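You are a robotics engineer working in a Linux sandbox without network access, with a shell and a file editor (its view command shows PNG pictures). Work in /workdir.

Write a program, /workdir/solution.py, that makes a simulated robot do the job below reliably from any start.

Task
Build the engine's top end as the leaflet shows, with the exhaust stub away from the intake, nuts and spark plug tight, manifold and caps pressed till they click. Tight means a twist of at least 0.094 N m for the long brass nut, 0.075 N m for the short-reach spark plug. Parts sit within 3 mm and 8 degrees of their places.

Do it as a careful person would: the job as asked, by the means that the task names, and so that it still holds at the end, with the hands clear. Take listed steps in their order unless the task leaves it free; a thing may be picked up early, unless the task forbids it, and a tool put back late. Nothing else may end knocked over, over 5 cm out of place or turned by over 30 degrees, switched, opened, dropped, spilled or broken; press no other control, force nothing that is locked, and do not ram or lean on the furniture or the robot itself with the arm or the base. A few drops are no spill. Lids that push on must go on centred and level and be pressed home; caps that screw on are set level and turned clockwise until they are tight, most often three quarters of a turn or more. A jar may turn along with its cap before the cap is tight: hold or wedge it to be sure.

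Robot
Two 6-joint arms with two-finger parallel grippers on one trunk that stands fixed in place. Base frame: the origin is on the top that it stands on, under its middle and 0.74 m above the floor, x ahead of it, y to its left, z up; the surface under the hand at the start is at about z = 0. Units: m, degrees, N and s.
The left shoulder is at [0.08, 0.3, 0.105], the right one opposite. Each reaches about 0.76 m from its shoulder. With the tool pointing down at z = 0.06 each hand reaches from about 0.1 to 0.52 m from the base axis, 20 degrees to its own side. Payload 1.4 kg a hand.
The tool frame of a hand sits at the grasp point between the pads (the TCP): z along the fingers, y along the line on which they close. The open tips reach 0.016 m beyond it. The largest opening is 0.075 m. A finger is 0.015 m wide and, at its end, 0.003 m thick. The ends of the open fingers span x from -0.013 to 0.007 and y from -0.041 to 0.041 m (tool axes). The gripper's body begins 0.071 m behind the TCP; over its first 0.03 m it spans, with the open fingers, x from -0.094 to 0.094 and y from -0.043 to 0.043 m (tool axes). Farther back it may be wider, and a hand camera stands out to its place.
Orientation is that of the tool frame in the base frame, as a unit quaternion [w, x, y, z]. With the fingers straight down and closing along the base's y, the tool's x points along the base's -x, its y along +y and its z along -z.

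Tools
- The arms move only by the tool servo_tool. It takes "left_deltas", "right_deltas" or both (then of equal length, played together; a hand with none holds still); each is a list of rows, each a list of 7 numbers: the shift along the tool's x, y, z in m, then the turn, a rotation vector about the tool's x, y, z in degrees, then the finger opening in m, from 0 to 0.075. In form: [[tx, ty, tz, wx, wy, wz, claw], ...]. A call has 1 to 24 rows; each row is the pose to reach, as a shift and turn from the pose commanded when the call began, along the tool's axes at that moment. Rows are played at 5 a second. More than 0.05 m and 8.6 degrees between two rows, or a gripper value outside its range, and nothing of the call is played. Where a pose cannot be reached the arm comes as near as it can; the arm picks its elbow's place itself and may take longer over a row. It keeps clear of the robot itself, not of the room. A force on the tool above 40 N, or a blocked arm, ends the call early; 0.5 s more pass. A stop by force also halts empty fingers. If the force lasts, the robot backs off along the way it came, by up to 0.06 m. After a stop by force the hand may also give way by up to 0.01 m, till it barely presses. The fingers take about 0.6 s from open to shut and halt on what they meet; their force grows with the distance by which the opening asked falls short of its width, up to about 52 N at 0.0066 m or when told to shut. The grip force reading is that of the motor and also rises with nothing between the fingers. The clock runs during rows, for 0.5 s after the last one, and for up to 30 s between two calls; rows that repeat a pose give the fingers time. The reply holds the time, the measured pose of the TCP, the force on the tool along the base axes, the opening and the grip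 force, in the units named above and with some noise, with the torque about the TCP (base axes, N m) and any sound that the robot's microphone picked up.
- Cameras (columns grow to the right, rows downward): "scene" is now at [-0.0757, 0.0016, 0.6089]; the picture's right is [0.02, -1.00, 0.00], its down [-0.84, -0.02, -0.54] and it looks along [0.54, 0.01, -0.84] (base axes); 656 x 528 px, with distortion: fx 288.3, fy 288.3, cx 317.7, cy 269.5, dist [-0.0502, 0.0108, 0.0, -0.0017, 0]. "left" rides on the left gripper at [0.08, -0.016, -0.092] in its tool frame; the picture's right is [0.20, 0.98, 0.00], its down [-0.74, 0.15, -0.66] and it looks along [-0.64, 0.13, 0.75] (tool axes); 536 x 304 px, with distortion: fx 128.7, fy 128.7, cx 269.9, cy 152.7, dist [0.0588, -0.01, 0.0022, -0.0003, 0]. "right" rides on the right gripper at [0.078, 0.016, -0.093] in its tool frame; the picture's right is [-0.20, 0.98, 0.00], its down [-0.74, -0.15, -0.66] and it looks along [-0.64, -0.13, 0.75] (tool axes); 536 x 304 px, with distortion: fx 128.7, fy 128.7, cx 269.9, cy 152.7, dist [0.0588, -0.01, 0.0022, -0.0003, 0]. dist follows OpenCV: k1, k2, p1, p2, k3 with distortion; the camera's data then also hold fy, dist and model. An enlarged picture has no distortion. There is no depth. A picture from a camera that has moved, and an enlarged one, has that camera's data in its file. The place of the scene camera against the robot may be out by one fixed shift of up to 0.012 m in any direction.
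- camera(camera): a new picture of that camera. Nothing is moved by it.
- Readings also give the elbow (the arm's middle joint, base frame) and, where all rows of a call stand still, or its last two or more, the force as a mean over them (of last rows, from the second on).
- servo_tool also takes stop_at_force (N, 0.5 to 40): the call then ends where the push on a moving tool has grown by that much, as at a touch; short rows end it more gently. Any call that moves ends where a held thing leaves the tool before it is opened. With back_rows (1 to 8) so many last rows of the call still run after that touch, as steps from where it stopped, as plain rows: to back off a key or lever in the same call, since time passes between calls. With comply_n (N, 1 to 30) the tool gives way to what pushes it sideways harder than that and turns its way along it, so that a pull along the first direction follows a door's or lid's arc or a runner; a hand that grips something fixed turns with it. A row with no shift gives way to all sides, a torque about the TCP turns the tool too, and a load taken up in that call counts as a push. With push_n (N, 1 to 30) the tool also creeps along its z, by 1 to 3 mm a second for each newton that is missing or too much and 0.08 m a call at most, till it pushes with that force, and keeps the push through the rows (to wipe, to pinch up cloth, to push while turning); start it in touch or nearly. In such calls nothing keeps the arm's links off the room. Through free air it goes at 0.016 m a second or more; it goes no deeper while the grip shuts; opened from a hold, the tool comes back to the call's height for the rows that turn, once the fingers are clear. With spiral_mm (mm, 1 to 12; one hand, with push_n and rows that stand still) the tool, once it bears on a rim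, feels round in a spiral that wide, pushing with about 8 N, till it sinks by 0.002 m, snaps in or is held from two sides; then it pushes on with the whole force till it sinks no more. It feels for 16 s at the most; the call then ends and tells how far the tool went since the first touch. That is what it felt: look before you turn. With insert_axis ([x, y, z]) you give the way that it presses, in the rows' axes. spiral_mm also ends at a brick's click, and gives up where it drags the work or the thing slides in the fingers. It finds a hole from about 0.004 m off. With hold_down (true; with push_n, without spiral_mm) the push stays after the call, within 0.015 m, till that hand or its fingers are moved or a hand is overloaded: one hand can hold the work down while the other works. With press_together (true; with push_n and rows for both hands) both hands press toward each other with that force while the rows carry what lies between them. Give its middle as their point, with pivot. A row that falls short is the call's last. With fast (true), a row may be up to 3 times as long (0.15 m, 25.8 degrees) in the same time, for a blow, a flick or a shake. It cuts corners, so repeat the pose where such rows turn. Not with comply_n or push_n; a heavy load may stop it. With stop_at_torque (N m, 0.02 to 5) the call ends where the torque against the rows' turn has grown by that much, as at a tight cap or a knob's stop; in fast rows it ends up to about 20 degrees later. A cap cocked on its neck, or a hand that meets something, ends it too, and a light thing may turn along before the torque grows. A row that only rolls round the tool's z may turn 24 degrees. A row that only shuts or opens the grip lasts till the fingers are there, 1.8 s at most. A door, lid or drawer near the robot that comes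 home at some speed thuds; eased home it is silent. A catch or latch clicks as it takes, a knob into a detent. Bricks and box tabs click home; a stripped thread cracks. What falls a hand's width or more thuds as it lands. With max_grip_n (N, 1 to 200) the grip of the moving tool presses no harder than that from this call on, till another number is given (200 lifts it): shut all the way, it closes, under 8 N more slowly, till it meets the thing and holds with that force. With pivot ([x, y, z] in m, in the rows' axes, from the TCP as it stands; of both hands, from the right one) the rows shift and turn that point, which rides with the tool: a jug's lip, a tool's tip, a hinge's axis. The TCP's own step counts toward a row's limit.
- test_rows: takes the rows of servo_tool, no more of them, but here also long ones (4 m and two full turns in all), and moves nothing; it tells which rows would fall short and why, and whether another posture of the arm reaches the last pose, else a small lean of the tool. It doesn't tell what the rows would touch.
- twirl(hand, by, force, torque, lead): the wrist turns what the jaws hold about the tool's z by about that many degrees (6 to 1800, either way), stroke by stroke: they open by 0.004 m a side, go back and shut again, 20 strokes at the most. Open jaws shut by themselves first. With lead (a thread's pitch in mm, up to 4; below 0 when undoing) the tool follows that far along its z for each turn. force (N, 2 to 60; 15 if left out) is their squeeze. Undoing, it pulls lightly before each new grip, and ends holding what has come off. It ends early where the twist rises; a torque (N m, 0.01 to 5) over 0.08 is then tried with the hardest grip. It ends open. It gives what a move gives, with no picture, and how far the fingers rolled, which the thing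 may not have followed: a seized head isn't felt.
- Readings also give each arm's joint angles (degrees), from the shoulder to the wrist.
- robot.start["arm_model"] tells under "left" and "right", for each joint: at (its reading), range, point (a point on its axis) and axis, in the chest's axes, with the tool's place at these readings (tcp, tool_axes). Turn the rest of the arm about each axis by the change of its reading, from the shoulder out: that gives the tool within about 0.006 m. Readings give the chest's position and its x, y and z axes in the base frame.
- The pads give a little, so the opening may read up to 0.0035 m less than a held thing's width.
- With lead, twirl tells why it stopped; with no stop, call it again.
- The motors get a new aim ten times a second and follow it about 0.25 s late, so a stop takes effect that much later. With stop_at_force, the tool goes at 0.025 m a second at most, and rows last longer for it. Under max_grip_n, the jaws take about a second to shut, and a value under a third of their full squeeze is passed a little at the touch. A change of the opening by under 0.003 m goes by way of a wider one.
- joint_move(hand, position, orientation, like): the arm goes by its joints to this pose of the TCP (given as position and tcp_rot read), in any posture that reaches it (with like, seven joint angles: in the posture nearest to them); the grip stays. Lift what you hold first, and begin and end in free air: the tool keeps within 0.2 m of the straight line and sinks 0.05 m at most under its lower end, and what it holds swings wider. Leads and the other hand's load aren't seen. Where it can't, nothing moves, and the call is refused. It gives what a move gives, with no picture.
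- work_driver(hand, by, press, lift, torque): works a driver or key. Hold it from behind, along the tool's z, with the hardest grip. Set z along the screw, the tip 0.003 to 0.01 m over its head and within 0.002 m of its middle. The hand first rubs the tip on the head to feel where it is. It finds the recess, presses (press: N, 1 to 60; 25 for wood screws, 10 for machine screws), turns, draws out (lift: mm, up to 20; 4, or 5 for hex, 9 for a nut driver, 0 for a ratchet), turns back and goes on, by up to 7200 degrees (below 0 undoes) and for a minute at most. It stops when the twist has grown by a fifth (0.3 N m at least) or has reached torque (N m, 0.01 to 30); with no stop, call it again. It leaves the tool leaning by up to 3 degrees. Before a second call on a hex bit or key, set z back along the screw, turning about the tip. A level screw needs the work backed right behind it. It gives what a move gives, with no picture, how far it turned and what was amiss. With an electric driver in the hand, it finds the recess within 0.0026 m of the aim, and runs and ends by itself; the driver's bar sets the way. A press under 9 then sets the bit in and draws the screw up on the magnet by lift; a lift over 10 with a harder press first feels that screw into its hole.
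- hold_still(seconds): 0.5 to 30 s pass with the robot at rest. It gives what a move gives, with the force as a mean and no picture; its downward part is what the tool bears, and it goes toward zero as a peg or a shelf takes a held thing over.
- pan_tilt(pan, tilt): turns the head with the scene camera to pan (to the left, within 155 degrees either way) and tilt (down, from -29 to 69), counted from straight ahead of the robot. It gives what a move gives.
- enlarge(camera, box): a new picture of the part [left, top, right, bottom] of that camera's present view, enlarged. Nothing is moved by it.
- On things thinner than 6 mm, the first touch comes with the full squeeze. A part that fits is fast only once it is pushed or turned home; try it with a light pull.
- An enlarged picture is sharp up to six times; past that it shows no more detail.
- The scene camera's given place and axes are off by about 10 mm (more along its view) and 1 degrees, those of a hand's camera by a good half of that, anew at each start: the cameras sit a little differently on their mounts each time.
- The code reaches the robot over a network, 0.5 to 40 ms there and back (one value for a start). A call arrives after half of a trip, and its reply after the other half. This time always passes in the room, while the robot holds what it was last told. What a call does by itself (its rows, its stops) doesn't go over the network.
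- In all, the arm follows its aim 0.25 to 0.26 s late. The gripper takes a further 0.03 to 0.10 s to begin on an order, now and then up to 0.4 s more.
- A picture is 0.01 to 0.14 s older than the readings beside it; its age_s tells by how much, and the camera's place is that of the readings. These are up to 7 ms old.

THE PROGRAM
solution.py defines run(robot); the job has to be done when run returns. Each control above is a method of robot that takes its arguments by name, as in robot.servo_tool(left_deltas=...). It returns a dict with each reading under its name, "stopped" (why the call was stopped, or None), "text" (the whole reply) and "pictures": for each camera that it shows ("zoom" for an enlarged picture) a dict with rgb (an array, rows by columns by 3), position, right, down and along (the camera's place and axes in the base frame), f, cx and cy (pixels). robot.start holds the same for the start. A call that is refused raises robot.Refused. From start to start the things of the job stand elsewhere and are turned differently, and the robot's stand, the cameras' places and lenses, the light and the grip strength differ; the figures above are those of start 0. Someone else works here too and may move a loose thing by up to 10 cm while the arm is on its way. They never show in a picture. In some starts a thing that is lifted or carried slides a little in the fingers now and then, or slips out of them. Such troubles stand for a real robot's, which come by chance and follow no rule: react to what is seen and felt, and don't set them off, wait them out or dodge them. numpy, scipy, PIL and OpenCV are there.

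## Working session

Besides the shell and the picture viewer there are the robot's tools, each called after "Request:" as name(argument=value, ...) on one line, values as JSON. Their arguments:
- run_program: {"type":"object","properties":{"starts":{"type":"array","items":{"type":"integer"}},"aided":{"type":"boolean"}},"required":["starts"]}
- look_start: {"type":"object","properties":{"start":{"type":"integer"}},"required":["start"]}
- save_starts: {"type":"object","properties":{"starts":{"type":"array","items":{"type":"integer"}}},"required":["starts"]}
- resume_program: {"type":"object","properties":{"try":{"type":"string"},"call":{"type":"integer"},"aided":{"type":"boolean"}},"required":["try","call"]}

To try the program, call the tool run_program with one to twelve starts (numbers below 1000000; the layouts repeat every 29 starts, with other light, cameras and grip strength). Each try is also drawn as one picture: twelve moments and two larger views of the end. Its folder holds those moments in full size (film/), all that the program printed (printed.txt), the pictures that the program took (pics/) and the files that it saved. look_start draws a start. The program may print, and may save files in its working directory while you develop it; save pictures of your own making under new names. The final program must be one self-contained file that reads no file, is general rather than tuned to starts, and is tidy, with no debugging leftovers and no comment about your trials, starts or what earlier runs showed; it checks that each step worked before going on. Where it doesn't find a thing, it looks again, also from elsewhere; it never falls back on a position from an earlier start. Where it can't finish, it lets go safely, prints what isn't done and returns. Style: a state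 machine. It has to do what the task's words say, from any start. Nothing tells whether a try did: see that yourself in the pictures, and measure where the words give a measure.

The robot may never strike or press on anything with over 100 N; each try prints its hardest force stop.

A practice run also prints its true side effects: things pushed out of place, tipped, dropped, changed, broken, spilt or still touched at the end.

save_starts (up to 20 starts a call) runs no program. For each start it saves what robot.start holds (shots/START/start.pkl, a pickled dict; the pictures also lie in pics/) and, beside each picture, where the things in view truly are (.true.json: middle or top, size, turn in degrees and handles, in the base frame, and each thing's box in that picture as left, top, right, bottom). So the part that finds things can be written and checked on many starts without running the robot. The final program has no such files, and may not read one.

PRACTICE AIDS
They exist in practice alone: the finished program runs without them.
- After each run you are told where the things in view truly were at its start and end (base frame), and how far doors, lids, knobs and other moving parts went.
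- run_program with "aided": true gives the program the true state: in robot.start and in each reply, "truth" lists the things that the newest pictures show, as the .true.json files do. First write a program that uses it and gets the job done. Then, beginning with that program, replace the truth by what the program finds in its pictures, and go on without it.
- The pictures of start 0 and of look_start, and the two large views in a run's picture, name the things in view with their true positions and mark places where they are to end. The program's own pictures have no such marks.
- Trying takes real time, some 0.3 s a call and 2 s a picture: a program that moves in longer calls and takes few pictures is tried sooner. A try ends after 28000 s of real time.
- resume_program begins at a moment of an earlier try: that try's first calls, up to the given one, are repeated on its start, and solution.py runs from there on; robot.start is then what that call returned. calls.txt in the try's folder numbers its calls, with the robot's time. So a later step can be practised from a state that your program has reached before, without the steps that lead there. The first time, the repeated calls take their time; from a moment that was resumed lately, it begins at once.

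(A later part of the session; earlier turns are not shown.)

```bash
cd /workdir && cat src/g_robot.py src/e_world.py
```

```text
# ---------------------------------------------------------------- the robot

PARKED = np.array([0.0, -45, 25, 35, 0, 0])
READY = np.array([0.0, -5, 0, 70, 0, 0])


class Setback(Exception):
    """A move or a check didn't come out as meant."""


class Rig:
    """The robot with its latest readings, its two arms and its scene camera."""

    def __init__(self, robot, world):
        self.robot, self.world, self.readings = robot, world, robot.start
        self.lenses = {name: View(picture) for name, picture in robot.start["pictures"].items()}
        self.heard = []
        self.arms = [Arm(self, hand) for hand in SIDE]

    def call(self, name, **arguments):
        try:
            reply = getattr(self.robot, name)(**arguments)
        except self.robot.Refused as refusal:
            raise Setback(f"{name} was refused: {refusal}") from refusal
        called(name, arguments, reply)  #D
        if "time" in reply:
            self.readings = reply
        self.heard += re.findall("[a-z]+", str(reply.get("heard", "")))
        return reply

    def enlarge(self, camera, pixel, f):
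        """A picture with about that focal length round a pixel of the camera's whole view."""
        lens = self.lenses[camera]
        size = np.array([lens.width, lens.height], float)
        half = size / 2 / min(max(f / lens.f, 1.0), 6.0)
        middle = np.clip(pixel, half, size - half)
        box = np.r_[middle - half, middle + half].tolist()
        view = View(self.call("enlarge", camera=camera, box=box)["pictures"]["zoom"])
        view.number = DEV.n  #D
        return view

    def park(self):
        for arm in self.arms:
            arm.park()

    def onlookers(self, arm, point, reach):
        """Pictures of what is within reach of a point of the engine from the scene camera and from the idle hand."""
        views = [self.scene(self.scene_pixel(point), 2200)]
        anchor(self.world, views[0], self.head_pose)
        arm.other.watch()
        views.append(arm.other.look(point, 38000 / reach))
        return views

    def stands(self):
        base = self.world.base
        return [(POLE, base)] + [(PEDESTAL, base @ shift(*foot(hand)[:2])) for hand in SIDE]

    def head_pose(self):
        return self.world.base @ self.world.calibration.head(self.lenses["scene"].read)

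    def scene(self, pixel, f):
        view = self.enlarge("scene", pixel, f)
        view.T = self.head_pose()
        view.near = self.stands() + [body for arm in self.arms for body in arm.bodies()]
        return view

    def scene_pixel(self, point):
        return self.lenses["scene"].pixels(apply(inv(self.head_pose()), point))


class Arm:
    """One arm: its readings, the pose that it was last told, its camera and the part in its fingers."""

    def __init__(self, rig, hand):
        self.rig, self.hand, self.world = rig, hand, rig.world
        self.q = self.aim = self.sent = joints(hand, self._read())
        self.adrift = self.watching = False
        self.claw, self.trim = self.opening, np.zeros(3)
        self.given_mount = self.mount = inv(self._read()) @ rig.lenses[hand].read
        self.held = self.grip = None

    def _read(self):
        w, *v = self.rig.readings[self.hand + "_tcp_rot"]
        R = rot(unit(np.array(v, float)) * 2 * math.degrees(math.atan2(norm(v), w)))
        return pose(R, 1000 * np.array(self.rig.readings[self.hand + "_position"]))

    def _arrive(self, T, aims):
        q = joints(self.hand, T)
        self.world.calibration.moved(self.hand, aims + np.linspace(self.q - aims[0], q - aims[-1], len(aims)))
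        self.q = q

    @property
    def other(self):
        return next(arm for arm in self.rig.arms if arm is not self)

    @property
    def opening(self):
        return 1000 * self.rig.readings[self.hand + "_grip_width"]

    @property
    def load(self):
        return self.held.kind.mass if self.held else 0.0

    @property
    def carried(self):
        return apply(self.grip, self.held.kind.skin) if self.held else None

    def frames(self, q):
        return self.world.calibration.frames(self.hand, q, self.load)

    def reading(self, T):
        return self.world.calibration.reading(self.hand, T, self.load)

    @property
    def tool(self):
        return self.frames(self.q)[-1]

    def camera_pose(self):
        return self.tool @ self.mount

    def bodies(self):
        frames = self.frames(self.q)
        return [(LIMB, frames[1]), (LIMB, frames[2] @ turn(1, 76)), (WRIST, frames[-1]),
                (LENS, frames[-1] @ self.mount), (fingers(self.opening), frames[-1]),
                *([(self.held.kind.shape, frames[-1] @ self.grip)] if self.held else [])]

    def look(self, point, f):
        pixel = self.rig.lenses[self.hand].pixels(apply(inv(self.camera_pose()), point))
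        view = self.rig.enlarge(self.hand, pixel, f)
        self._arrive(view.read @ inv(self.given_mount), [self.aim] * 2)
        view.T, view.wood = self.camera_pose(), self.rig.lenses[self.hand].wood
        own = [body for body in self.bodies() if body[0] not in (WRIST, LENS)]
        view.near = self.rig.stands() + self.other.bodies() + own
        return view

    # -- moving

    def deflection(self, q, weight):
        """How far a weight (kg) in the hand bends the soft joints."""
        frames = chain(self.hand, q)
        return np.degrees((burden(frames, weight) - burden(frames, 0)) / STIFFNESS)

    def play(self, path, claws=None, **options):
        """Sends joint readings as rows, and raises a setback where the robot stops short."""
        claws, self.watching = [self.claw] * len(path) if claws is None else claws, False
        for first in range(0, len(path), 24):
            start, aims, rows = inv(chain(self.hand, self.sent)[-1]), [self.aim, *path[first:first + 24]], []
            for self.aim, self.claw in zip(aims[1:], claws[first:]):
                self.sent = np.clip(self.aim - self.deflection(self.aim, self.load), *np.add(LIMITS, [[-1.5], [1.5]]))
                D = start @ chain(self.hand, self.sent)[-1]
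                rows.append(np.r_[D[:3, 3] / 1000, rotvec(D), min(max(self.claw / 1000, 0), 0.075)].tolist())
            try:
                reply = self.rig.call("servo_tool", **{self.hand + "_deltas": rows}, **options)
                self._arrive(self._read(), aims)
                if reply["stopped"] or "out of reach" in reply["text"]:
                    raise Setback(reply["stopped"] or "a pose is out of reach")
            except Setback:
                self.steady()
                raise

    def steady(self):
        """Tells the robot to stay where it is, so that what it aims at is known again after a stop."""
        self.aim = self.sent = self.q
        T = chain(self.hand, self.q)[-1]
        half = math.radians(norm(rotvec(T))) / 2
        try:
            self.rig.call("joint_move", hand=self.hand, position=(T[:3, 3] / 1000).tolist(),
                          orientation=[math.cos(half), *(math.sin(half) * unit(rotvec(T))).tolist()])
            self._arrive(self._read(), [self.aim] * 2)
            self.adrift = False
        except Setback as setback:
            note("not steadied", setback)  #D
            self.adrift = True

    def rows(self, corners, step, swing=8.0):
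        """Readings that lead from the present aim through the corners in steps that one row can take."""
        path = []
        for a, b in zip([self.aim, *corners], corners):
            poses = [chain(self.hand, a + share * (b - a))[-1] for share in np.linspace(0, 1, 7)]
            moves = np.array([gap(A, B) for A, B in zip(poses, poses[1:])])
            size = max(np.linalg.norm(moves[:, :3], axis=1).max() / step, np.linalg.norm(moves[:, 3:], axis=1).max() / swing)
            count = int(6 * size) + 1
            path += [a + (b - a) * (k + 1) / count for k in range(count)]
        return path

    def travel(self, goal, claw=None):
        """Goes to joint readings by a way that is clear of everything."""
        if self.adrift:
            self.steady()
        alone = not self.other.watching or goal is PARKED
        corners = route(self, goal, alone)
        if not corners and not alone:
            self.other.park()
            corners = route(self, goal, True)
        if not corners:
            raise Setback("there is no clear way")
        path = self.rows(corners, 45.0)
        last = path[-2] if len(path) > 1 else self.aim
        self.claw, self.trim = self.claw if claw is None else claw, np.zeros(3)
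        self.play(path[:-1] + [0.4 * last + 0.6 * goal, 0.1 * last + 0.9 * goal, goal])
        if norm(gap(self.tool, self.frames(goal)[-1])[:3]) > 15:
            self.steady()
            raise Setback("the arm didn't get where it was sent")

    def told(self, T):
        """The readings to ask for so that the tool comes to a pose."""
        q = self.reading(shift(*self.trim) @ T)
        if leeway(q) < -1.5:
            raise Setback("a pose is out of reach")
        return q

    def bearing(self, T, force):
        """The readings to ask for so that the tool, held up at a pose, presses down with that force (N)."""
        q = self.told(T)
        return q + self.deflection(q, force / 9.81)

    def move(self, T, step=20.0, **options):
        """Goes straight to a pose, slowing toward the end. Gives what is left of the way."""
        start = shift(*-self.trim) @ self.frames(self.aim)[-1]
        way = gap(start, T)
        count = int(max(norm(way[:3]) / step, norm(way[3:]) / 5) + 1.4)
        shares = 1 - np.linspace(1, 0, count + 1)[1:] ** 1.5
        self.play([self.told(nudged(start, share * way)) for share in shares], **options)
        return gap(self.tool, T)[:3]

    def settle(self, T, sideways=0.6, upright=1.0, tries=5, step=20.0):
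        """Goes to a pose in free air and makes up for the joints' friction."""
        for _ in range(tries):
            left = self.move(T, step)
            if norm(left[:2]) < sideways and abs(left[2]) < upright:
                break
            self.trim = np.clip(self.trim + 0.7 * left, -8, 8)
        note("settled", _ + 1, left, "trim", self.trim)  #D
        return left

    def jaws(self, opening, **options):
        self.play([self.aim] * 2, [opening] * 2, **options)

    def park(self):
        if np.abs(self.aim - PARKED).max() > 3:
            self.travel(PARKED)

    def make_way(self, point):
        """Folds the arm away, unless it is watching the engine from well beside that point."""
        if not self.watching or SIDE[self.hand] * (self.tool[1, 3] - point[1]) < 190:
            self.park()

    def watch(self):
        """Holds the camera beside the engine."""
        if not self.watching:
            side = SIDE[self.hand]
            self.travel(self.told(shift(40, 240 * side - 20, 170) @ turn(2, -50 * side) @ turn(1, -45) @ DOWN), 20)
            anchor(self.world, self.look((0, -15, 90), 330), self.camera_pose)
            self.watching = True


# ---------------------------------------------------------------- what stands where

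def solid(points, top=None):
    """An upright box or cylinder round the points: middle, direction, half sides, rounding and top."""
    flat = np.ascontiguousarray(points[:, :2], np.float32)
    top = points[:, 2].max() if top is None else top
    (x, y), (length, width), angle = cv2.minAreaRect(flat)
    radius = float(np.linalg.norm(flat - (x, y), axis=1).max())
    if math.pi * radius ** 2 < length * width:
        return [x, y, 1, 0, 0, 0, radius, top]
    return [x, y, math.cos(math.radians(angle)), math.sin(math.radians(angle)), length / 2, width / 2, 0, top]


def stepped(points, shares=(0, 0.3, 0.5, 0.7)):
    """Solids that follow a body where it narrows toward its top."""
    low, high = points[:, 2].min(), points[:, 2].max()
    solids = []
    for lower, upper in zip(shares, (*shares[1:], 1)):
        step = solid(points[points[:, 2] >= low + lower * (high - low)], low + upper * (high - low))
        if solids and sum(step[4:7]) > sum(solids[-1][4:7]) - 1.5:
            solids[-1][7] = step[7]
        else:
            solids.append(step)
    return solids


def beside(solids, points):
    """How far each point is from each solid, seen from above."""
    x, y, c, s, a, b, rounding, _ = solids.T[:, :, None]
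    dx, dy = points[:, 0] - x, points[:, 1] - y
    u, v = np.abs(c * dx + s * dy) - a, np.abs(c * dy - s * dx) - b
    return np.sqrt(np.maximum(u, 0) ** 2 + np.maximum(v, 0) ** 2) + np.minimum(np.maximum(u, v), 0) - rounding


def floor_under(solids, points, margin):
    """The top of the highest solid that comes within a margin of each point, seen from above."""
    return ((beside(solids, points) < margin) * solids[:, 7:]).max(0)


def distances(solids, points, far=40.0):
    """How far each point is from the nearest solid."""
    low, high = points.min(0), points.max(0)
    close = beside(solids, (low + high)[None] / 2)[:, 0] < far + norm((high - low)[:2]) / 2
    solids = solids[close & (solids[:, 7] > low[2] - far)].astype(np.float32)
    points = points.astype(np.float32)
    side, over = beside(solids, points), points[:, 2] - solids[:, 7:]
    apart = np.where((side > 0) & (over > 0), np.sqrt(side * side + over * over), np.maximum(side, over))
    return apart.min(0, initial=far)


FIXED = np.array([solid(piece.faces.reshape(-1, 3)) for piece in FIXTURES + NEIGHBOURS + [TABLE]]
                 + [[x + dx, y + dy, 1, 0, 0, 0, (outer - inner) / 2, top] for x, y, outer, inner, top in HOLDERS
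                    for dx, dy, _ in circle((outer + inner) / 2, 0, int(outer))])


class Part:
    """A part with its pose, how well it showed there and from where. It is suspect if a second look didn't show it."""

    def __init__(self, kind, T, score, eye):
        self.kind, self.T, self.score, self.eye = kind, T, score, eye
        self.fitted = self.suspect = False

    @property
    def middle(self):
        return apply(self.T, self.kind.middle)

    @property
    def skin(self):
        return apply(self.T, self.kind.skin)

    def overlaps(self, other):
        """Whether the two can't both be there, or are one part seen at two depths."""
        if self.kind is other.kind and norm(np.cross(other.middle - self.middle, unit(self.eye - self.middle))) < 6:
            return True
        return any(beside(np.array([solid(a.skin)]), b.middle[None])[0, 0] < 0
                   and b.skin[:, 2].min() < a.skin[:, 2].max() - 0.6 and a.skin[:, 2].min() < b.skin[:, 2].max() + 1
                   for a, b in ((self, other), (other, self))) or norm(self.middle - other.middle) < 8


class World:
    """The bench with the parts that are known to lie on it or to sit on the engine."""

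    def __init__(self):
        self.calibration = Calibration()
        self.leaflet = None
        self.parts, self.mirages, self.unseen = [], [], np.zeros((0, 3))

    @property
    def base(self):
        return inv(self.calibration.bench())

    @property
    def complete(self):
        return sum(not part.suspect for part in self.parts) == len(STEPS)

    @property
    def doubts(self):
        return [part for part in self.parts if part.score < CLEAR and not part.suspect]

    @property
    def blind(self):
        """Solids for the spots that no picture has shown."""
        return np.c_[self.unseen[:, :2], np.tile([1, 0, 0, 0, 8, 0], (len(self.unseen), 1))]

    def loose(self, kind):
        return [part for part in self.parts if part.kind is kind and not part.fitted]

    def bodies(self, but=None):
        return [(BENCH, np.eye(4))] + [(part.kind.shape, part.T) for part in self.parts if part is not but]

    def furniture(self):
        """The solids of everything but the parts."""
        robot = [circle(52, 60), circle(42, 130), circle(24, 330) - (8, 0, 0), circle(40, 700) - (50, 0, 0)]
        robot += [ring + (60, y, 0) for y in (-300, 300) for ring in (circle(45, 140), oblong(68, 200, 2))]
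        board = [oblong(200 - x, 435, 1.74 * (x + 10)) + (100 + x / 2 - 3, 0, 0) for x in range(0, 150, 10)]
        return np.r_[FIXED, [solid(apply(self.base, ring)) for ring in robot],
                     [solid(apply(self.leaflet, ring)) for ring in board]]

    def solids(self, but=None):
        parts = [step for part in self.parts if part is not but for step in stepped(part.skin)]
        return np.r_[self.furniture(), np.reshape(parts, (-1, 8))]

    def floors(self):
        """The solids on which a part may rest."""
        solids = np.r_[self.furniture(), np.reshape([solid(part.skin) for part in self.parts if part.fitted], (-1, 8))]
        engine = np.hypot(*solids[:, :2].T) < 100
        return solids[(solids[:, 4:6].max(1) > 16) & (engine | (solids[:, 7] < 18))]


def unrest(solids, kind, T):
    """How deep a part with that pose would be in the solids, or how far one side of it would be from support."""
    points = apply(T, kind.skin)
    apart = distances(solids, points, 10.0)
    sides = circle(1, 0, 8) @ (points - apply(T, kind.middle)).T > -0.1 * kind.radius
    return float(max(-apart.min(), np.where(sides, apart, 10).min(1).max()))


def supported(floors, kind, T, eye):
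    """The poses like T, on the line of sight through it, in which a part rests on one of the floors."""
    middle, found = apply(T, kind.middle), []
    levels = np.unique(floors[:, 7])[::-1]
    moves = (levels - kind.underside(T))[:, None] * (middle - eye) / (middle[2] - eye[2])
    for level, move, apart in zip(levels, moves, beside(floors, middle + moves).T):
        if (apart[floors[:, 7] == level].min() < (0.5 * kind.radius if kind.height < 2 else 2.5)
                and apart[floors[:, 7] > level].min(initial=0) > -1.5):
            found.append(shift(*move) @ T)
    return found
```

```bash
cd /workdir && cat src/b_shapes.py; cat dev/cfg.py; cat build.py; cat v.sh sm.sh
```

```text
# ---------------------------------------------------------------- the bench
# Its frame lies on the table under the bore: x away from the robot, the intake toward -y.

DECK, STUD_TOP, INTAKE_TOP, INTAKE_Y = 84.0, 178.0, 79.5, -82.0
STUDS = ((20, -26), (-20, 26), (20, 26), (-20, -26))
CORNERS = tuple(itertools.product((-1, 1), repeat=2))


def crankcase():
    crank = shift(z=43.8) @ turn(1, -90)
    pieces = [block(124, 190, 0, 8, step=4).at(0, -25),
              block(58.2, 78.2, 78, DECK, 7).where(lambda x, y, z: z > 83),
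              block(52.3, 74.7, 8, 78, 4),
              lathe([(16.5, DECK), (16.5, 119.5), (14.5, 121.2), (0, 121.2)], 32),
              (lathe([(22, 56), (22, 73.5), (17.8, 73.5), (17.8, INTAKE_TOP), (0, INTAKE_TOP)], 32)
               + rim(oblong(17.4, 23.6, INTAKE_TOP))).at(0, INTAKE_Y),
              block(41.5, 105, 8, 56, 5).at(0, -52.5).where(lambda x, y, z: z < 52),
              lathe([(0, -51.4), (32.5, -51.4), (32.5, -36), (0, -36)], 32).moved(crank),
              lathe([(31.1, 26), (31.1, 33), (0, 33)], 32).moved(crank),
              lathe([(13.7, 33), (13.7, 41), (0, 41)]).moved(crank),
              lathe([(5.5, 41), (5.5, 56), (0, 56)], 12).moved(crank)]
    pieces += [prism(circle(6.2, 8, 6), 12).at(51.2 * a, 84.2 * b - 25).where(lambda x, y, z: z > 11.9)
               for a, b in CORNERS]
    stud = lathe([(3, DECK), (3, STUD_TOP - 1.8), (2, STUD_TOP), (0, STUD_TOP)], 16, 1.5)
    return pieces + [stud.at(x, y).where(lambda x, y, z: abs(z - STUD_TOP + 1.8) > 0.1) for x, y in STUDS]


def boards():
    pieces = [block(7, 190, 9, 17).at(34.4, 230.4)]
    for x, y, length, width in ((-17.9, 230.4, 165, 220), (-7.8, -290.3, 185, 200)):
        pieces.append(block(length, width, 0, 9, step=3).at(x, y).where(lambda x, y, z: z > 8))
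        pieces += [prism(circle(3.3, 9, 12), 10.4).at(x + a * (length / 2 - 7), y + b * (width / 2 - 7))
                   for a, b in CORNERS]
    pieces += [block(75, 5.8, 9, 17).at(-52.8, y) for y in (154.4, 196.6, 264.6, 306.8)]
    return pieces + [prism(circle(3, 9, 12), 15).at(-14.8, y) for y in (-220.7, -270.7)]


HOLDERS = ((50, -230.3, 13.4, 7.2, 21.5), (45, -350.4, 20.5, 14.2, 29.7))
RINGS = [lathe([(outer, 9), (outer, top), (inner, top), (inner, 9)]).at(x, y) for x, y, outer, inner, top in HOLDERS]
FIXTURES = crankcase() + boards()
BENCH = sum(FIXTURES + RINGS)
NEIGHBOURS = [block(120, 220, 0, 100).at(372, 420), prism(circle(42, 0), 70).at(360, -408),
              prism(circle(58, 0), 85).at(68, 600), prism(circle(52, 0), 35).at(-58, 603),
              block(2000, 100, 0, 2000, step=2000).at(0, -686), block(100, 2000, 0, 2000, step=2000).at(475, 0)]
TABLE = block(3000, 3000, -40, 0, step=3000)
LEAFLET = block(300, 427, -4, 0, step=10).at(150).moved(turn(1, -60)).where(lambda x, y, z: z > 1.732 * x - 0.1)
FOOTING = [lathe([(50, 0), (50, 8), (0, 8)], 32).where(lambda x, y, z: z > 7.9)] + [
    block(68, 200, 0, 2, 8).at(60, y).where(lambda x, y, z: (z > 1.9) & (abs(y) < 255)) for y in (-300, 300)]


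# ---------------------------------------------------------------- the hand

def finger():
    """One finger in the tool's frame, with its pad on y = 0."""
    sections = ((-60, 8.0, -70.5, 4.4, 23.6, 2.6), (-49.0, 8.0, -65.5, 3.4, 23.6, 2.6), (-11.5, 5.3, -30.0, 0.8, 7.6, -0.5),
                (3.6, 5.5, -16.8, 0.0, 5.0, 0), (12.0, 5.5, -8.8, 0, 3.4, 0), (16, 5.5, -5.4, 0, 3.1, 0))
    rings = [np.array([(front - bevel, back, z), (rear, back, z), (rear, pad, z), (front, pad, z)])
             for z, front, rear, pad, back, bevel in sections]
    return loft(rings + [np.broadcast_to(rings[-1].mean(0), (4, 3))], 2).where(lambda x, y, z: z > -50)


FINGER = finger()
TIP = 17.0
TOE = np.array([(x, y, TIP) for x in (-6.5, -3, 0, 3, 6) for y in (0, 3)])
FINGER_SKIN = np.r_[TOE, [p for p in FINGER.dots(3.0) if 2 < p[2] < 15], [p for p in FINGER.dots(6.0) if p[2] <= 2]]
PALM = block(92, 88, -92, -61, step=100).at(-42)
PALM_SKIN = PALM.dots(10.0)
WRIST = PALM + prism(circle(40, -205, 8), -92, 200).at(-44) + block(80, 30, -112, -88, step=100).at(35)
LENS = block(40, 40, -28, -2, step=100)
LIMB = lathe([(0, -45), (45, -45), (45, 300), (0, 300)], 8, 400)
PEDESTAL = prism(circle(50, 0, 8), 140, 400)
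POLE = loft([circle(20, 100, 8), circle(20, 550, 8) - (68, 0, 0)], 500) + prism(circle(52, 0, 8), 50, 400)


def fingers(opening):
    one = FINGER.at(0, opening / 2)
    return one + one.moved(np.diag([1.0, -1, 1, 1]))


def toes(opening):
    one = TOE + (0, opening / 2, 0)
    return np.r_[one, one * (1, -1, 1)]


def hand_skin(opening):
    one = FINGER_SKIN + (0, opening / 2, 0)
    return np.r_[one, one * (1, -1, 1), PALM_SKIN]


# ---------------------------------------------------------------- the parts

Hold = collections.namedtuple("Hold", "width bottom top depth aside", defaults=[0.0])
Hold.__doc__ = """A band round a part for the pads, how deep the tips go past its top and how far beside the axis."""


class Kind:
    """A sort of part. Its frame lies in the middle of its underside as it is fitted.

    tints: the least and most of its colour (see tint); holds: the widest last; period: the turn about its axis that
    leaves it the same (0 if it is round); facets: the same for where it can be gripped; rests: the tilts about y at
    which it can lie; reversible: either end may go down."""

    def __init__(self, name, shape, tints, holds, period=0, facets=None, rests=(0,), reversible=False, mass=0.01,
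                 squeeze=200):
        self.name, self.shape, self.tints, self.period = name, shape, np.array(tints), period
        self.holds = [Hold(*each) for each in holds]
        self.facets = period if facets is None else facets
        self.rests, self.reversible, self.mass, self.squeeze = rests, reversible, mass, squeeze
        self.corners = np.unique(shape.faces.reshape(-1, 3).round(2), axis=0)
        self.height = float(self.corners[:, 2].max())
        self.middle = np.array([0, 0, self.height / 2])
        self.radius = float(np.linalg.norm(self.corners - self.middle, axis=1).max())
        self.skin = shape.dots(max(4.0, self.radius / 7))
        self._sketches, self._rests = {}, {}

    def sketch(self, eye):
        """A rough outline as seen from an eye given in the part's frame."""
        key = tuple(np.round(6 * unit(eye - self.middle)))
        if key not in self._sketches:
            points, along = outline(self.shape, np.eye(4), self.middle + 300 * unit(np.array(key)), most=200)
            every = max(1, len(points) // 48)
            self._sketches[key] = points[::every], along[::every]
        return self._sketches[key]

    def resting(self, x, y, level, yaw, tilt):
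        """The pose in which the part lies on a level with its middle over (x, y)."""
        if (yaw, tilt) not in self._rests:
            T = turn(2, yaw) @ turn(1, tilt) @ turn(2, 30 if self.period == 60 else 0) @ shift(*-self.middle)
            self._rests[yaw, tilt] = shift(z=-self.underside(T)) @ T
        return shift(x, y, level) @ self._rests[yaw, tilt]

    def tilt(self, T):
        """How far the part is from standing as it is fitted."""
        return 90 - abs(90 - tilt_of(T)) if self.reversible else tilt_of(T)

    def underside(self, T):
        return float(apply(T, self.corners)[:, 2].min())


def tube(outer, inner, height, bevel):
    return lathe([(inner, 0), (outer - bevel, 0), (outer, bevel), (outer, height - bevel), (outer - bevel, height),
                  (inner, height), (inner, 0)], 24, 1.2)


def cup(outer, inner, height):
    return lathe([(0, height - 2), (inner, height - 2), (inner, 0), (outer, 0), (outer, height - 1),
                  (outer - 1, height), (0, height)], 32, 2).where(lambda x, y, z: (z < 1) | (np.hypot(x, y) > inner + 0.2))


def stud_holes(radius, z):
    return sum(rim(circle(radius, z, 16)).at(y, x) for x, y in STUDS)


def gasket(bore, hole):
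    return block(78, 58, 0, 1, 7) + rim(circle(bore, 1, 48)) + stud_holes(hole, 1)


STUB = lathe([(9.5, 39), (9.5, 54), (0, 54)], step=1).moved(shift(z=21) @ turn(1, 90))


def cylinder():
    holes = rim(circle(17, 0, 48)) + stud_holes(5.1, 0)
    return (block(78, 58, 0, 56, 7).where(lambda x, y, z: (z < 0.1) | (z > 55.9)) + STUB
            + holes.at(z=56) + holes.moved(turn(0, 180)))


def head():
    bosses = sum(lathe([(7.8, 7), (7.8, 23.6), (3.5, 23.6), (3.5, 7)], 16).at(y, x) for x, y in STUDS)
    bosses += lathe([(13.2, 7), (13.2, 23.8), (7.2, 23.8), (7.2, 7)], 32)
    fins = sum(block(76, 1.6, 7, 22.4, step=8).at(0, 7.1 * k) for k in (-1.5, -0.5, 0.5, 1.5))
    return block(78, 58, 0, 7, 7) + (bosses + fins).where(lambda x, y, z: z > 22.3) + stud_holes(3.5, 0).moved(turn(0, 180))


def plug():
    return (lathe([(0, 0), (5.5, 0), (6.1, 0.7), (6.1, 11.2), (9.5, 11.2), (9.5, 20.3)], step=2)
            + prism(circle(12.1, 20.3, 6), 29.8, 2).moved(turn(2, 30))
            + lathe([(5.8, 29.8), (5.1, 59), (4.2, 60.3), (2.5, 60.3), (2.5, 68), (0, 68)], 16, 2))


def reed():
    wedge = loft([oblong(0, 0, 0), oblong(2.4, 22.3, 0), oblong(16.5, 22.3, 20)], 1)
    return wedge + lathe([(0, 20), (16, 20), (16, 22.7), (11, 22.7), (11, 35), (8.1, 35), (8.1, 22.7)], 32, 2)


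def manifold():
    return lathe([(11.5, 17), (18.2, 11), (18.2, 0), (22, 0), (22, 13), (13.6, 19.5), (13.6, 34), (11.5, 34),
                  (11.5, 17)], 32).where(lambda x, y, z: (z < 0.1) | (z > 33.9) | (np.hypot(x, y) > np.interp(z, (11, 19.5), (21, 13))))


def nut():
    hole = rim(circle(3.2, 0, 16))
    return prism(circle(7.5, 0, 6), 18, 1.2).moved(turn(2, 30)) + hole.at(z=18) + hole.moved(turn(0, 180))


METAL, BLACK = ((-0.7, -0.4, -0.6), (3, 0.0, -0.05)), ((-4, -0.5, -0.6), (-0.25, 0.0, -0.05))
DOWEL = Kind("dowel", tube(4.85, 3.4, 19, 0.5), BLACK, [(9.7, 0, 19, 11)], rests=(0, 90), reversible=True)
BASE_GASKET = Kind("base gasket", gasket(18.3, 5.2), ((-1, -1.2, -0.3), (1, -0.35, 0.3)), [(58, 0, 1, 6, 22)], 180,
                   rests=(0, 11), reversible=True, squeeze=25)
CYLINDER = Kind("cylinder", cylinder(), METAL, [(58, 0, 56, 20)], 360, 180, rests=(0, -90, 180), mass=0.42)
HEAD_GASKET = Kind("head gasket", gasket(17.2, 3.4), ((-1.5, -0.3, -0.5), (2, 0.8, 1)), [(58, 0, 1, 6)], 180,
                   rests=(0, 11), reversible=True, squeeze=25)
HEAD = Kind("head", head(), BLACK, [(58, 0, 7, 7)], 180, rests=(0, 90, 180), mass=0.15)
WASHER = Kind("washer", tube(7.5, 3.4, 3, 0.4), METAL, [(15, 0, 3, 5, -2.5)], rests=(0, 27), reversible=True)
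NUT = Kind("nut", nut(), ((-1.5, -0.2, 0.2), (1, 0.4, 1.5)), [(13, 0, 18, 12)], 60, 30, rests=(0, 90), reversible=True)
PLUG = Kind("spark plug", plug(), METAL, [(21, 20.3, 29.8, 12)], 60, 30, rests=(0, 82, 98), mass=0.05)
SUPPRESSOR = Kind("suppressor cap", cup(10, 6.5, 43), ((-1.5, 0.2, 0.15), (1, 1.1, 1.5)), [(20, 0, 43, 18)],
                  rests=(0, 90, 180))
REED = Kind("reed valve", reed(), ((-1.5, -0.4, -0.6), METAL[1]), [(21, 22.7, 35, 9), (32, 20, 22.7, 6.5)], 180, 0,
            rests=(0, 54, 112, 180))
MANIFOLD = Kind("manifold", manifold(), BLACK, [(27.2, 19.5, 34, 12), (44, 0, 13, 11)], rests=(0, 90, 112, 180))
DUST_CAP = Kind("red cap", cup(17.5, 14, 11.5), ((-1.5, 0.55, -0.5), (1, 2, 0.25)), [(35, 0, 11.5, 9)],
                rests=(0, 90, 180))


Thread = collections.namedtuple("Thread", "depth pitch tight")
Thread.__doc__ = """How far over its seat a thread takes, its pitch and the twist (N m) at which it is tight."""


class Step:
    """A part's place on the engine, the height at which its underside first meets its guide, and either its thread,
    or that it clicks home, or the least, the best and the most that it is left to slide down by itself."""

    def __init__(self, kind, place, entry, thread=None, clicks=False, slide=(0, 0, 0), yaw=90):
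        self.kind, self.seat, self.entry = kind, shift(*place) @ turn(2, yaw), entry - place[2]
        self.thread, self.clicks, self.slide = thread, clicks, slide


STEPS = [*(Step(DOWEL, (x, y, 79.5), STUD_TOP, slide=(0, 3, 45)) for x, y in STUDS[:2]),
         Step(BASE_GASKET, (0, 0, DECK), STUD_TOP, slide=(7, 11, 35)),
         Step(CYLINDER, (0, 0, 85), STUD_TOP),
         Step(HEAD_GASKET, (0, 0, 141), STUD_TOP, slide=(7, 11, 15)),
         Step(HEAD, (0, 0, 142), STUD_TOP, slide=(0, 0, 4)),
         *(Step(WASHER, (x, y, 166), STUD_TOP, slide=(2, 2, 6)) for x, y in STUDS),
         *(Step(NUT, (x, y, 169), STUD_TOP, Thread(6.0, 1.0, 0.094)) for x, y in STUDS),
         Step(PLUG, (0, 0, 154.8), 166, Thread(5.2, 1.25, 0.075)),
         Step(SUPPRESSOR, (0, 0, 184.5), 222.8, clicks=True),
         Step(REED, (0, INTAKE_Y, 59.5), INTAKE_TOP, slide=(0, 0, 12), yaw=0),
         Step(MANIFOLD, (0, INTAKE_Y, 73.5), 94.5, clicks=True),
         Step(DUST_CAP, (0, INTAKE_Y, 99), 107.5, clicks=True)]
KINDS = (CYLINDER, HEAD, BASE_GASKET, HEAD_GASKET, MANIFOLD, DUST_CAP, SUPPRESSOR, PLUG, REED, NUT, WASHER, DOWEL)
def run(robot):
    b = Builder(robot); DEV.limit = 4200
    try:
        b.work(State.WAKE)
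    except Exception: note(traceback.format_exc()); print(traceback.format_exc()[-200:])
"""python3 build.py [cfg.py]  -> dev solution.py ;  python3 build.py final -> clean solution.py"""
import glob, sys
body = ''.join(open(f).read() for f in sorted(glob.glob('/workdir/src/*.py')))
if sys.argv[1:2] == ['final']:
    text = ''.join(l for l in body.splitlines(True) if not l.rstrip().endswith('#D'))
else:
    text = open('/workdir/dev/header.py').read() + body + ''.join('\n' + open(f).read() for f in sys.argv[1:])
compile(text, 'solution.py', 'exec')
open('/workdir/solution.py', 'w').write(text)
print(len(text.splitlines()), 'lines')
#!/bin/bash
# v.sh run_start from to  (from may be Fn = after n-th FITTED)
d=/workdir/runs/${1%%_*}_start${1##*_}; a=${2:-0}; b=${3:-99999}
[[ $a == F* ]] && a=$(( $(grep FITTED $d/notes.txt | sed -n ${a#F}p | cut -d' ' -f1) + 1 ))
[[ $b == F* ]] && b=$(grep FITTED $d/notes.txt | sed -n ${b#F}p | cut -d' ' -f1)
/workdir/n.sh $1 $a ${b:-99999} "settled|anchor|locate|== (SEARCH|ALIGN|LAY|RELEASE|CHECK|CHOOSE|APPROACH|TAKE|OFFER|SLIDE|RECOVER)|looked|lower 0|^ |^$|^Trace${4:+|$4}" | sed 's/ [0-9]*s / /; s/   truth-est/  T/' | cut -c1-140 | uniq
#!/bin/bash
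# one line per try of a run: times of fitted parts and setbacks
for d in /workdir/runs/$1_start*; do echo -n "${d##*start}: "; grep -E "FITTED|SETBACK|Error|== (REGRIP|SET_DOWN|PEER|SURVEY|FINISH)|crack|thud|pop" $d/notes.txt | sed -E 's/^([0-9]+) ([0-9]+)s FITTED (\w).*/\3\2/; s/^([0-9]+) [0-9]+s SETBACK (the )?(.{0,34}).*/[\1 \3]/; s/^([0-9]+) [0-9]+s == (\w+).*/<\1 \2>/; s/^([0-9]+) .*(crack|thud|pop).*/{\1 \2}/' | cut -c1-70 | tail -n +2 | tr '\n' ' '; tail -1 $d/log.txt | grep -o "wall.*"; done
```

```bash
cd /workdir && cat src/f_seeing.py; cat dev/probe.py; cat dev/header.py | head -120
```

```text
# ---------------------------------------------------------------- finding things in pictures

TRACE, FAINT, CLEAR = 0.29, 0.38, 0.56


def edges_in(view, shape, others, most):
    """The edge points of a fixed shape that a picture shows, and their directions."""
    inside = view.shows(view.project(shape.edges[:, 0]), -10)
    return outline(Shape(shape.faces, shape.edges[inside]), np.eye(4), view.eye, others, most)


def match(views, kind, T, spread, others, reach=5, trust=0.55):
    """Fits a part to pictures. Gives how well it shows there, with that much trust in what is hidden, and its pose."""
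    place, start, score = about(T, kind.middle), None, 0.0
    for width in (reach, 3):
        edges, share = [], 0.0
        for view in views:
            points, along = outline(kind.shape, T, view.eye, most=260)
            spots, screens = apply(T, points), others + [body for body in view.near if body[0] is not kind.shape]
            seen = view.tells_of(spots) & ~hidden(spots, view.eye, screens, 2.5)
            if seen.sum() >= max(12, 0.3 * len(seen)):
                edges.append((view, points[seen], along[seen], lambda x, back=inv(view.T): back @ place(x)))
                share = max(share, seen.mean())
        if not edges:
            return 0.0, T
        fit = Fit(edges, spread, width, start)
        T, start = place(fit.x), fit.x
        score = fit.score * min(1.0, trust + (1 - trust) * share / 0.75) * min(1.0, 0.4 + 3 * fit.variety)
        if score < 0.25:
            break
    return score, T


def facing_right(views, kind, T, others, bias):
    """T, or T turned by half a turn if the cylinder's stub shows better so, by more than the bias."""
    def evidence(P):
        total = 0.0
        for view in views:
            screens = others + [(kind.shape, P)] + [body for body in view.near if body[0] is not kind.shape]
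            points, along = outline(STUB, P, view.eye, screens)
            if len(points) > 10:
                fit = Fit([(view, points, along, lambda x: inv(view.T) @ nudged(P, x))], [0.5] * 3 + [0.1] * 3, 3)
                total += (fit.score - 0.33) * fit.count
        return total

    if kind is CYLINDER:  #D
        note("stub", evidence(T), evidence(T @ turn(2, 180)), yaw_of(T))  #D
    return T @ turn(2, 180) if kind is CYLINDER and evidence(T @ turn(2, 180)) > evidence(T) + bias else T


def follow(view, kind, guesses, spread, others, stray, normal):
    """Finds a part that is near one of the guessed poses, up to stray away in the plane with that normal."""
    middle = apply(guesses[0], kind.middle)
    scale = view.f / apply(inv(view.T), middle)[2]
    small = view.halved(round(math.log2(kind.radius * scale / 32)))
    reach, found = min(int(stray * scale * small.f / view.f) + 2, 70), []
    for T in guesses:
        points, along = outline(kind.shape, T, view.eye, most=200)
        score, moved = peak(small.slide(*small.trace(inv(view.T) @ T, points, along), reach))
        middle = apply(T, kind.middle)
        ray = small.rays(small.project(middle) + moved)
        found.append((score, shift(*view.eye - middle + ray * ((middle - view.eye) @ normal) / (ray @ normal)) @ T))
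    starts = guesses[:1] + [T for _, T in sorted(found, key=lambda each: -each[0])[:3]]
    return max((match([view], kind, T, spread, others, 7) for T in starts), key=lambda each: each[0])


def tint(view, kind, T, others):
    """The part's colour against that of the wood."""
    points = apply(T, kind.middle + 0.85 * (kind.skin[::1 + len(kind.skin) // 150] - kind.middle))
    uv = view.project(points[~hidden(points, view.eye, others)])
    u, v = uv[view.shows(uv)].round().astype(int).T
    if not len(u):
        return np.zeros(3)
    return np.median(colour_of(view.rgb[v, u]), 0) - view.wood


def hunt(floors, view, kind, tilts, allowed):
    """Poses at which the picture has edges like those of a part at rest, with rough scores."""
    cell, found = 0.12 * view.f, []
    spans = [(np.arange(n) + 0.5) * size / n for size in (view.width, view.height) for n in [math.ceil(size / cell)]]
    pixels = np.array(list(itertools.product(*spans)))
    ledges = floors[floors[:, 7] > 18][:, (0, 1, 7)] + (0, 0, kind.height / 3)
    spots = np.r_[view.on_level(pixels[view.rays(pixels)[:, 2] < -0.25], 6 + kind.height / 3),
                  ledges[view.shows(view.project(ledges))]]
    for x, y, z in spots[allowed(spots, 0.1 * np.linalg.norm(spots - view.eye, axis=1))]:
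        across = 2 * kind.radius * view.f / apply(inv(view.T), (x, y, z))[2]
        small = view.halved(round(math.log2(across / 42)))
        reach = min(int(0.06 * small.f) + 2, 70)
        for tilt in tilts if across > 13 else ():
            period = kind.period if tilt % 180 == 0 else 180 if kind.reversible and tilt == 90 else 360
            for yaw in range(0, period or 1, 12 if kind.radius > 30 else 45 if kind is WASHER else 20):
                T = kind.resting(x, y, z - kind.height / 3, yaw, tilt)
                edges = small.trace(inv(view.T) @ T, *kind.sketch(apply(inv(T), view.eye)))
                found.append((*peak(small.slide(*edges, reach)), small, T))
    poses = []
    for score, moved, small, T in sorted(found, key=lambda each: -each[0])[:40]:
        middle = apply(T, kind.middle)
        T = shift(*small.on_level(small.project(middle) + moved, middle[2]) - middle) @ T
        rests = [P for P in supported(floors, kind, T, view.eye) if allowed(apply(P, kind.middle)[None], 0)[0]]
        poses += [(score * likeness(view, kind, P, []), view, P) for P in rests]
    return poses


def looseness(kind, T):
    """How far the pose of a part at rest may differ from a guess at it."""
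    rocking = 5 if kind.height < 2 else 0.3 if abs(T[2, 2]) > 0.99 else 3
    return 4, 4, 0.3 + 0.4 * rocking, rocking, rocking, 12


def likeness(view, kind, T, others):
    """1 where the picture has the part's colour, less the more it differs."""
    colour = tint(view, kind, T, others)
    excess = np.maximum(np.maximum(kind.tints[0] - colour, colour - kind.tints[1]), 0)
    return max(0.4, 1 - float(excess @ (1, 2.5, 2.5)))


def at_rest(world, view, kind, T, reach, trust):
    """The part that a picture shows near a pose. It scores less where its colour or the way it lies is unlikely."""
    others = world.bodies()
    score, T = match([view], kind, T, looseness(kind, T), others, reach, trust)
    if score > FAINT:
        score *= likeness(view, kind, T, others + view.near)
        score -= 0.035 * min(max(unrest(world.solids(), kind, T) - 1.2, 0), 4)
        score -= (0.1 if kind.radius > 40 else 0.02) * (kind.tilt(T) > 45)
    return Part(kind, T, score, view.eye)


def sightings(world, views, kind, tilts, allowed, tries):
    """Parts of a kind that the pictures may show, where allowed(spots, margin) holds."""
    floors, tried, parts = world.floors(), [], []
    for view in views:
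        if view.explained is None:
            view.explain(*edges_in(view, BENCH, view.near, 3000))
    rough = sorted((each for view in views for each in hunt(floors, view, kind, tilts, allowed)), key=lambda e: -e[0])
    for _, view, T in rough:
        spot = apply(T, kind.middle)
        known = any(norm(spot - part.middle) < 8 for part in world.parts)
        if len(tried) < tries and not known and sum(norm(spot - other) < kind.radius for other in tried) < 4:
            tried.append(spot)
            parts.append(at_rest(world, view, kind, T, *((8, 0.55) if kind.radius > 20 else (4, 0.25))))
    return parts


def discover(world, views, kind, allowed):
    """Adds to the world the parts of a kind that it lacks or suspects, as far as the pictures show them.
    A part that shows clearly takes the place of smaller ones that were seen in it."""
    seen, kept = [part for part in world.loose(kind) if part.suspect], []
    world.parts = [part for part in world.parts if part not in seen]
    wanted = sum(step.kind is kind for step in STEPS) - sum(part.kind is kind for part in world.parts)
    mirages = [part for part in world.mirages if part.kind is kind]
    firm = [part for part in world.parts if part.fitted or part.kind.radius > 0.6 * kind.radius]
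    for tilts in (kind.rests[:1], kind.rests[1:]):
        if sum(part.score > CLEAR + 0.1 for part in kept) < wanted:
            seen, kept = seen + sightings(world, views, kind, tilts, allowed, 12 + 12 * wanted), []
            for part in sorted(seen, key=lambda each: -each.score):
                rivals = kept + mirages + (firm if part.score > CLEAR else world.parts)
                if (part.score > min(0.5, FAINT + 0.04 * len(mirages)) and len(kept) < wanted
                        and not any(map(part.overlaps, rivals))):
                    kept.append(part)
    for part in kept:
        part.T = facing_right(views, kind, part.T, world.bodies(), 0)
        note("found", kind.name, part.score, part.middle, yaw_of(part.T), tilt_of(part.T))  #D
    world.parts = [part for part in world.parts if not any(each.overlaps(part) for each in kept)] + kept


def confirm(world, view, part):
    """Corrects a loose part's pose by a picture from elsewhere, or suspects it if that doesn't show it."""
    kind, middle, sight = part.kind, part.middle, unit(part.eye - part.middle)
    world.parts.remove(part)
    seen = [at_rest(world, view, kind, T, 8, 0.55) for T in [part.T] + supported(world.floors(), kind, part.T, part.eye)]
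    for tilt in kind.rests:
        seen += sightings(world, [view], kind, [tilt],
                          lambda spots, margin: np.linalg.norm(spots - middle, axis=1) < 35 + margin, 4)
    best = max(seen, key=lambda found: found.score - 0.012 * min(norm(np.cross(found.middle - middle, sight)), 8))
    note("refind", kind.name, best.score, best.middle - middle, "z", kind.underside(best.T), "tilt", tilt_of(best.T), "unrest", unrest(world.solids(), kind, best.T))  #D
    mark_part([view], kind, best.T)  #D
    part.suspect = best.score < FAINT
    if part.suspect:
        part.score = min(part.score, FAINT + 0.05)
    else:
        if kind is CYLINDER and best.T[:3, 0] @ part.T[:3, 0] < 0:
            best.T = best.T @ turn(2, 180)
        part.T, part.eye = facing_right([view], kind, best.T, world.bodies(), 10), best.eye
        part.score = max(best.score, CLEAR)
    world.parts.append(part)


def anchor(world, view, camera, shape=BENCH, reach=8):
    """Teaches the calibration what the fixed edges in a picture say about the pose that camera() gives."""
    T = view.T = camera()
    points, along = edges_in(view, shape, view.near + world.bodies()[1:], 1000)
    if len(points) < 70:
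        return 0.0
    J = world.calibration.slopes(camera)
    spread = world.calibration.spread(J)
    fit = Fit([(view, points, along, lambda x: inv(nudged(T, x)))], spread, reach)
    surprise = math.sqrt(fit.x @ np.linalg.solve(spread, fit.x))
    note("anchor", fit.score, fit.count, fit.x, "surprise", surprise)  #D
    if fit.score < FAINT or surprise > 8:
        return 0.0
    world.calibration.learn(J, fit)
    view.T = camera()
    mark(view, points)  #D
    return fit.score


def locate(world, view, camera, shape=BENCH):
    """As anchor, for a picture in which the shape may be far from where it is expected."""
    T = view.T = camera()
    points, along = outline(shape, np.eye(4), view.eye, view.near, 1200)
    inside = view.shows(view.project(points))
    if inside.sum() < 70:
        return 0.0
    points, along, small, guesses = points[inside], along[inside], view.halved(), []
    ahead = unit(points.mean(0) - view.eye)
    for roll, depth in itertools.product((-6, -3, 0, 3, 6), (-20, 0, 20)):
        guess = nudged(T, np.r_[ahead * depth, ahead * roll])
        score, moved = peak(small.slide(*small.trace(inv(guess), points, along), 40))
        guesses.append((score, guess @ shift(*(-moved * apply(inv(guess), points.mean(0))[2] / small.f))))
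    spread = world.calibration.spread(world.calibration.slopes(camera))
    fits = [Fit([(view, points, along, lambda x: inv(nudged(T, x)))], spread, 12, gap(T, guess))
            for _, guess in sorted(guesses, key=lambda each: -each[0])[:5]]
    best = max(fits, key=lambda fit: fit.score)
    note("locate", [fit.score for fit in fits], best.x)  #D
    if best.score < FAINT:
        return 0.0
    world.calibration.assume(camera, nudged(T, best.x))
    return anchor(world, view, camera, shape)
def probe(robot):
    b = Builder(robot); arm = b.rig.arms[1]
    start = inv(arm._read())
    for z, lean, roll, sway in itertools.product((15, 50, 90), (0, 20, 40), (0, 50, 90, 115), (0,)):
        rows = []
        for r in np.linspace(230, 46, 24):
            T = shift(60, -300, z) @ turn(2, 20) @ shift(r) @ turn(1, lean) @ turn(2, roll) @ DOWN
            D = start @ T; rows.append(np.r_[D[:3, 3] / 1000, rotvec(D), 0.025].tolist())
        try:
            r = robot.test_rows(right_deltas=rows); note(z, lean, roll, r['text'].replace('\n', ' / ')[:600], file='probe.txt')
        except robot.Refused as e: note(z, lean, roll, 'REFUSED', e, file='probe.txt')
import os
os.environ['OMP_NUM_THREADS'] = '1'; os.environ['OPENBLAS_NUM_THREADS'] = '1'
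import pickle, time, re, traceback, io
import numpy as np, cv2
class DEV:
    n = 0; t = 0.0; marks = 0; cpu = time.process_time(); wall = time.time(); truth = None
    m = re.search(r'start(\d+)', os.getcwd()); start = int(m.group(1)) if m else -1
    out = None; limit = 1500
def _fmt(a):
    if isinstance(a, np.ndarray) or isinstance(a, (list, tuple)) and len(a) and isinstance(a[0], (float, np.floating)):
        return '[' + ' '.join('%.1f' % x if abs(x) >= 10 else '%.2f' % x for x in np.ravel(a)) + ']'
    return '%.2f' % a if isinstance(a, (float, np.floating)) else str(a)
def note(*a, file='notes.txt'):
    line = '%d %.0fs ' % (DEV.n, DEV.t) + ' '.join(map(_fmt, a))
    if DEV.out: return DEV.out(line)
    with open(file, 'a') as f: f.write(line + '\n')
KNOWN = ('time', 'left_', 'right_', 'chest', 'head', 'left joints allow', 'right joints allow')
def called(name, args, r):
    DEV.n += 1; DEV.marks = 0; DEV.t = r.get('time', DEV.t)
    if r.get('pictures'): DEV.truth = r.get('truth')
    h = 'left' if 'left_deltas' in args else 'right'
    if 'time' in r:
        extra = [l for l in r['text'].split('\n') if not l.startswith(KNOWN + ('heard',))]
        keys = {k: v for k, v in r.items() if not k.startswith(KNOWN + ('text', 'pictures', 'truth')) and v and k != 'stops so far' and not k.startswith('stopped in')}
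        note(name, h, len(args.get(h + '_deltas', [])), {k: v for k, v in args.items() if 'deltas' not in k}, 1000 * np.array(r[h + '_position']), 'F', np.array(r[h + '_contact_force']),
             'M', np.array(r[h + '_ft_torque']), 'w', 1000 * r[h + '_grip_width'], r[h + '_grasp_force'], 'wall %d cpu %d' % (time.time() - DEV.wall, time.process_time() - DEV.cpu), file='log.txt')
        if keys: note('!!', keys)
def mark(view, points, tag=''):
    if DEV.out: return
    k = 2
    if getattr(view, '_im', None) is None:
        view._im = cv2.resize(view.rgb[:, :, ::-1], None, fx=k, fy=k, interpolation=cv2.INTER_CUBIC); view._k = 0
    col = [(0, 255, 0), (0, 0, 255), (255, 0, 255), (255, 255, 0)][view._k % 4]; view._k += 1
    for u, v in (view.project(points) + 0.5) * k - 0.5:
        if 0 <= u < k * view.width - 1 and 0 <= v < k * view.height - 1: view._im[int(v):int(v) + 2, int(u):int(u) + 2] = col
    cv2.putText(view._im, str(view.number), (4, 22), 0, 0.8, (255, 255, 255), 2)
    os.makedirs('/workdir/marks/' + os.path.basename(os.getcwd()), exist_ok=True)
    cv2.imwrite('/workdir/marks/%s/%04d.jpg' % (os.path.basename(os.getcwd()), view.number), view._im, [1, 90])
TRUE = {'dowel': 'hollow', 'nut': 'long', 'washer': 'thick', 'base gasket': 'green', 'head gasket': 'copper', 'cylinder': 'finned', 'head': 'cylinder', 'suppressor cap': 'orange', 'reed valve': 'reed', 'spark plug': 'short', 'manifold': 'intake', 'red cap': 'red'}
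def mark_part(views, kind, T):
    ts = [(apply(DEV.world.base, 1000 * np.array(t['centre'])) - apply(T, kind.middle), t) for t in DEV.truth or [] if t['name'].startswith(TRUE[kind.name])]
    if ts:
        d, t = min(ts, key=lambda e: norm(e[0])); note('   truth-est', d, 'z', 1000 * np.array(t['foot_top_z']), 'tilt', t['tilt'], 'yaw', t['yaw'])
    for view in views: mark(view, apply(T, outline(kind.shape, T, view.eye, [b for b in view.near if b[0] is not kind.shape], most=260)[0]))
def _names():
    g = globals(); d = {k: v for k, v in g.items() if isinstance(v, (Kind, Shape)) or isinstance(v, type) and v.__module__ == Kind.__module__}
    d.update({'step%d' % i: s for i, s in enumerate(STEPS)}); return d
def snapshot(builder, state):
    DEV.world = builder.world
    if time.time() - DEV.wall > DEV.limit or os.path.exists('/workdir/STOP'): raise TimeoutError('dev limit')
    note('==', state.name, builder.todo[0].kind.name if builder.todo else '')
    ids = {id(v): k for k, v in _names().items()}; ids[id(builder.rig.robot)] = 'robot'
    class P(pickle.Pickler):
        def persistent_id(self, o): return 'none' if isinstance(o, np.ndarray) and o.nbytes > 400000 else ids.get(id(o))
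    d = '/workdir/marks/' + os.path.basename(os.getcwd()); os.makedirs(d, exist_ok=True)
    with open('%s/%04d_%s.pkl' % (d, DEV.n, state.name), 'wb') as f: P(f).dump((builder, state.name, DEV.n))
def restore(robot, run, n, state=''):
    import glob
    names = _names(); names['robot'] = robot; names['none'] = None
    class U(pickle.Unpickler):
        def persistent_load(self, k): return names[k]
    builder, state, DEV.n = U(open(sorted(glob.glob('/workdir/marks/%s/%04d_%s*.pkl' % (run, n, state)), key=os.path.getmtime)[0], 'rb')).load()
    return builder, State[state]
```

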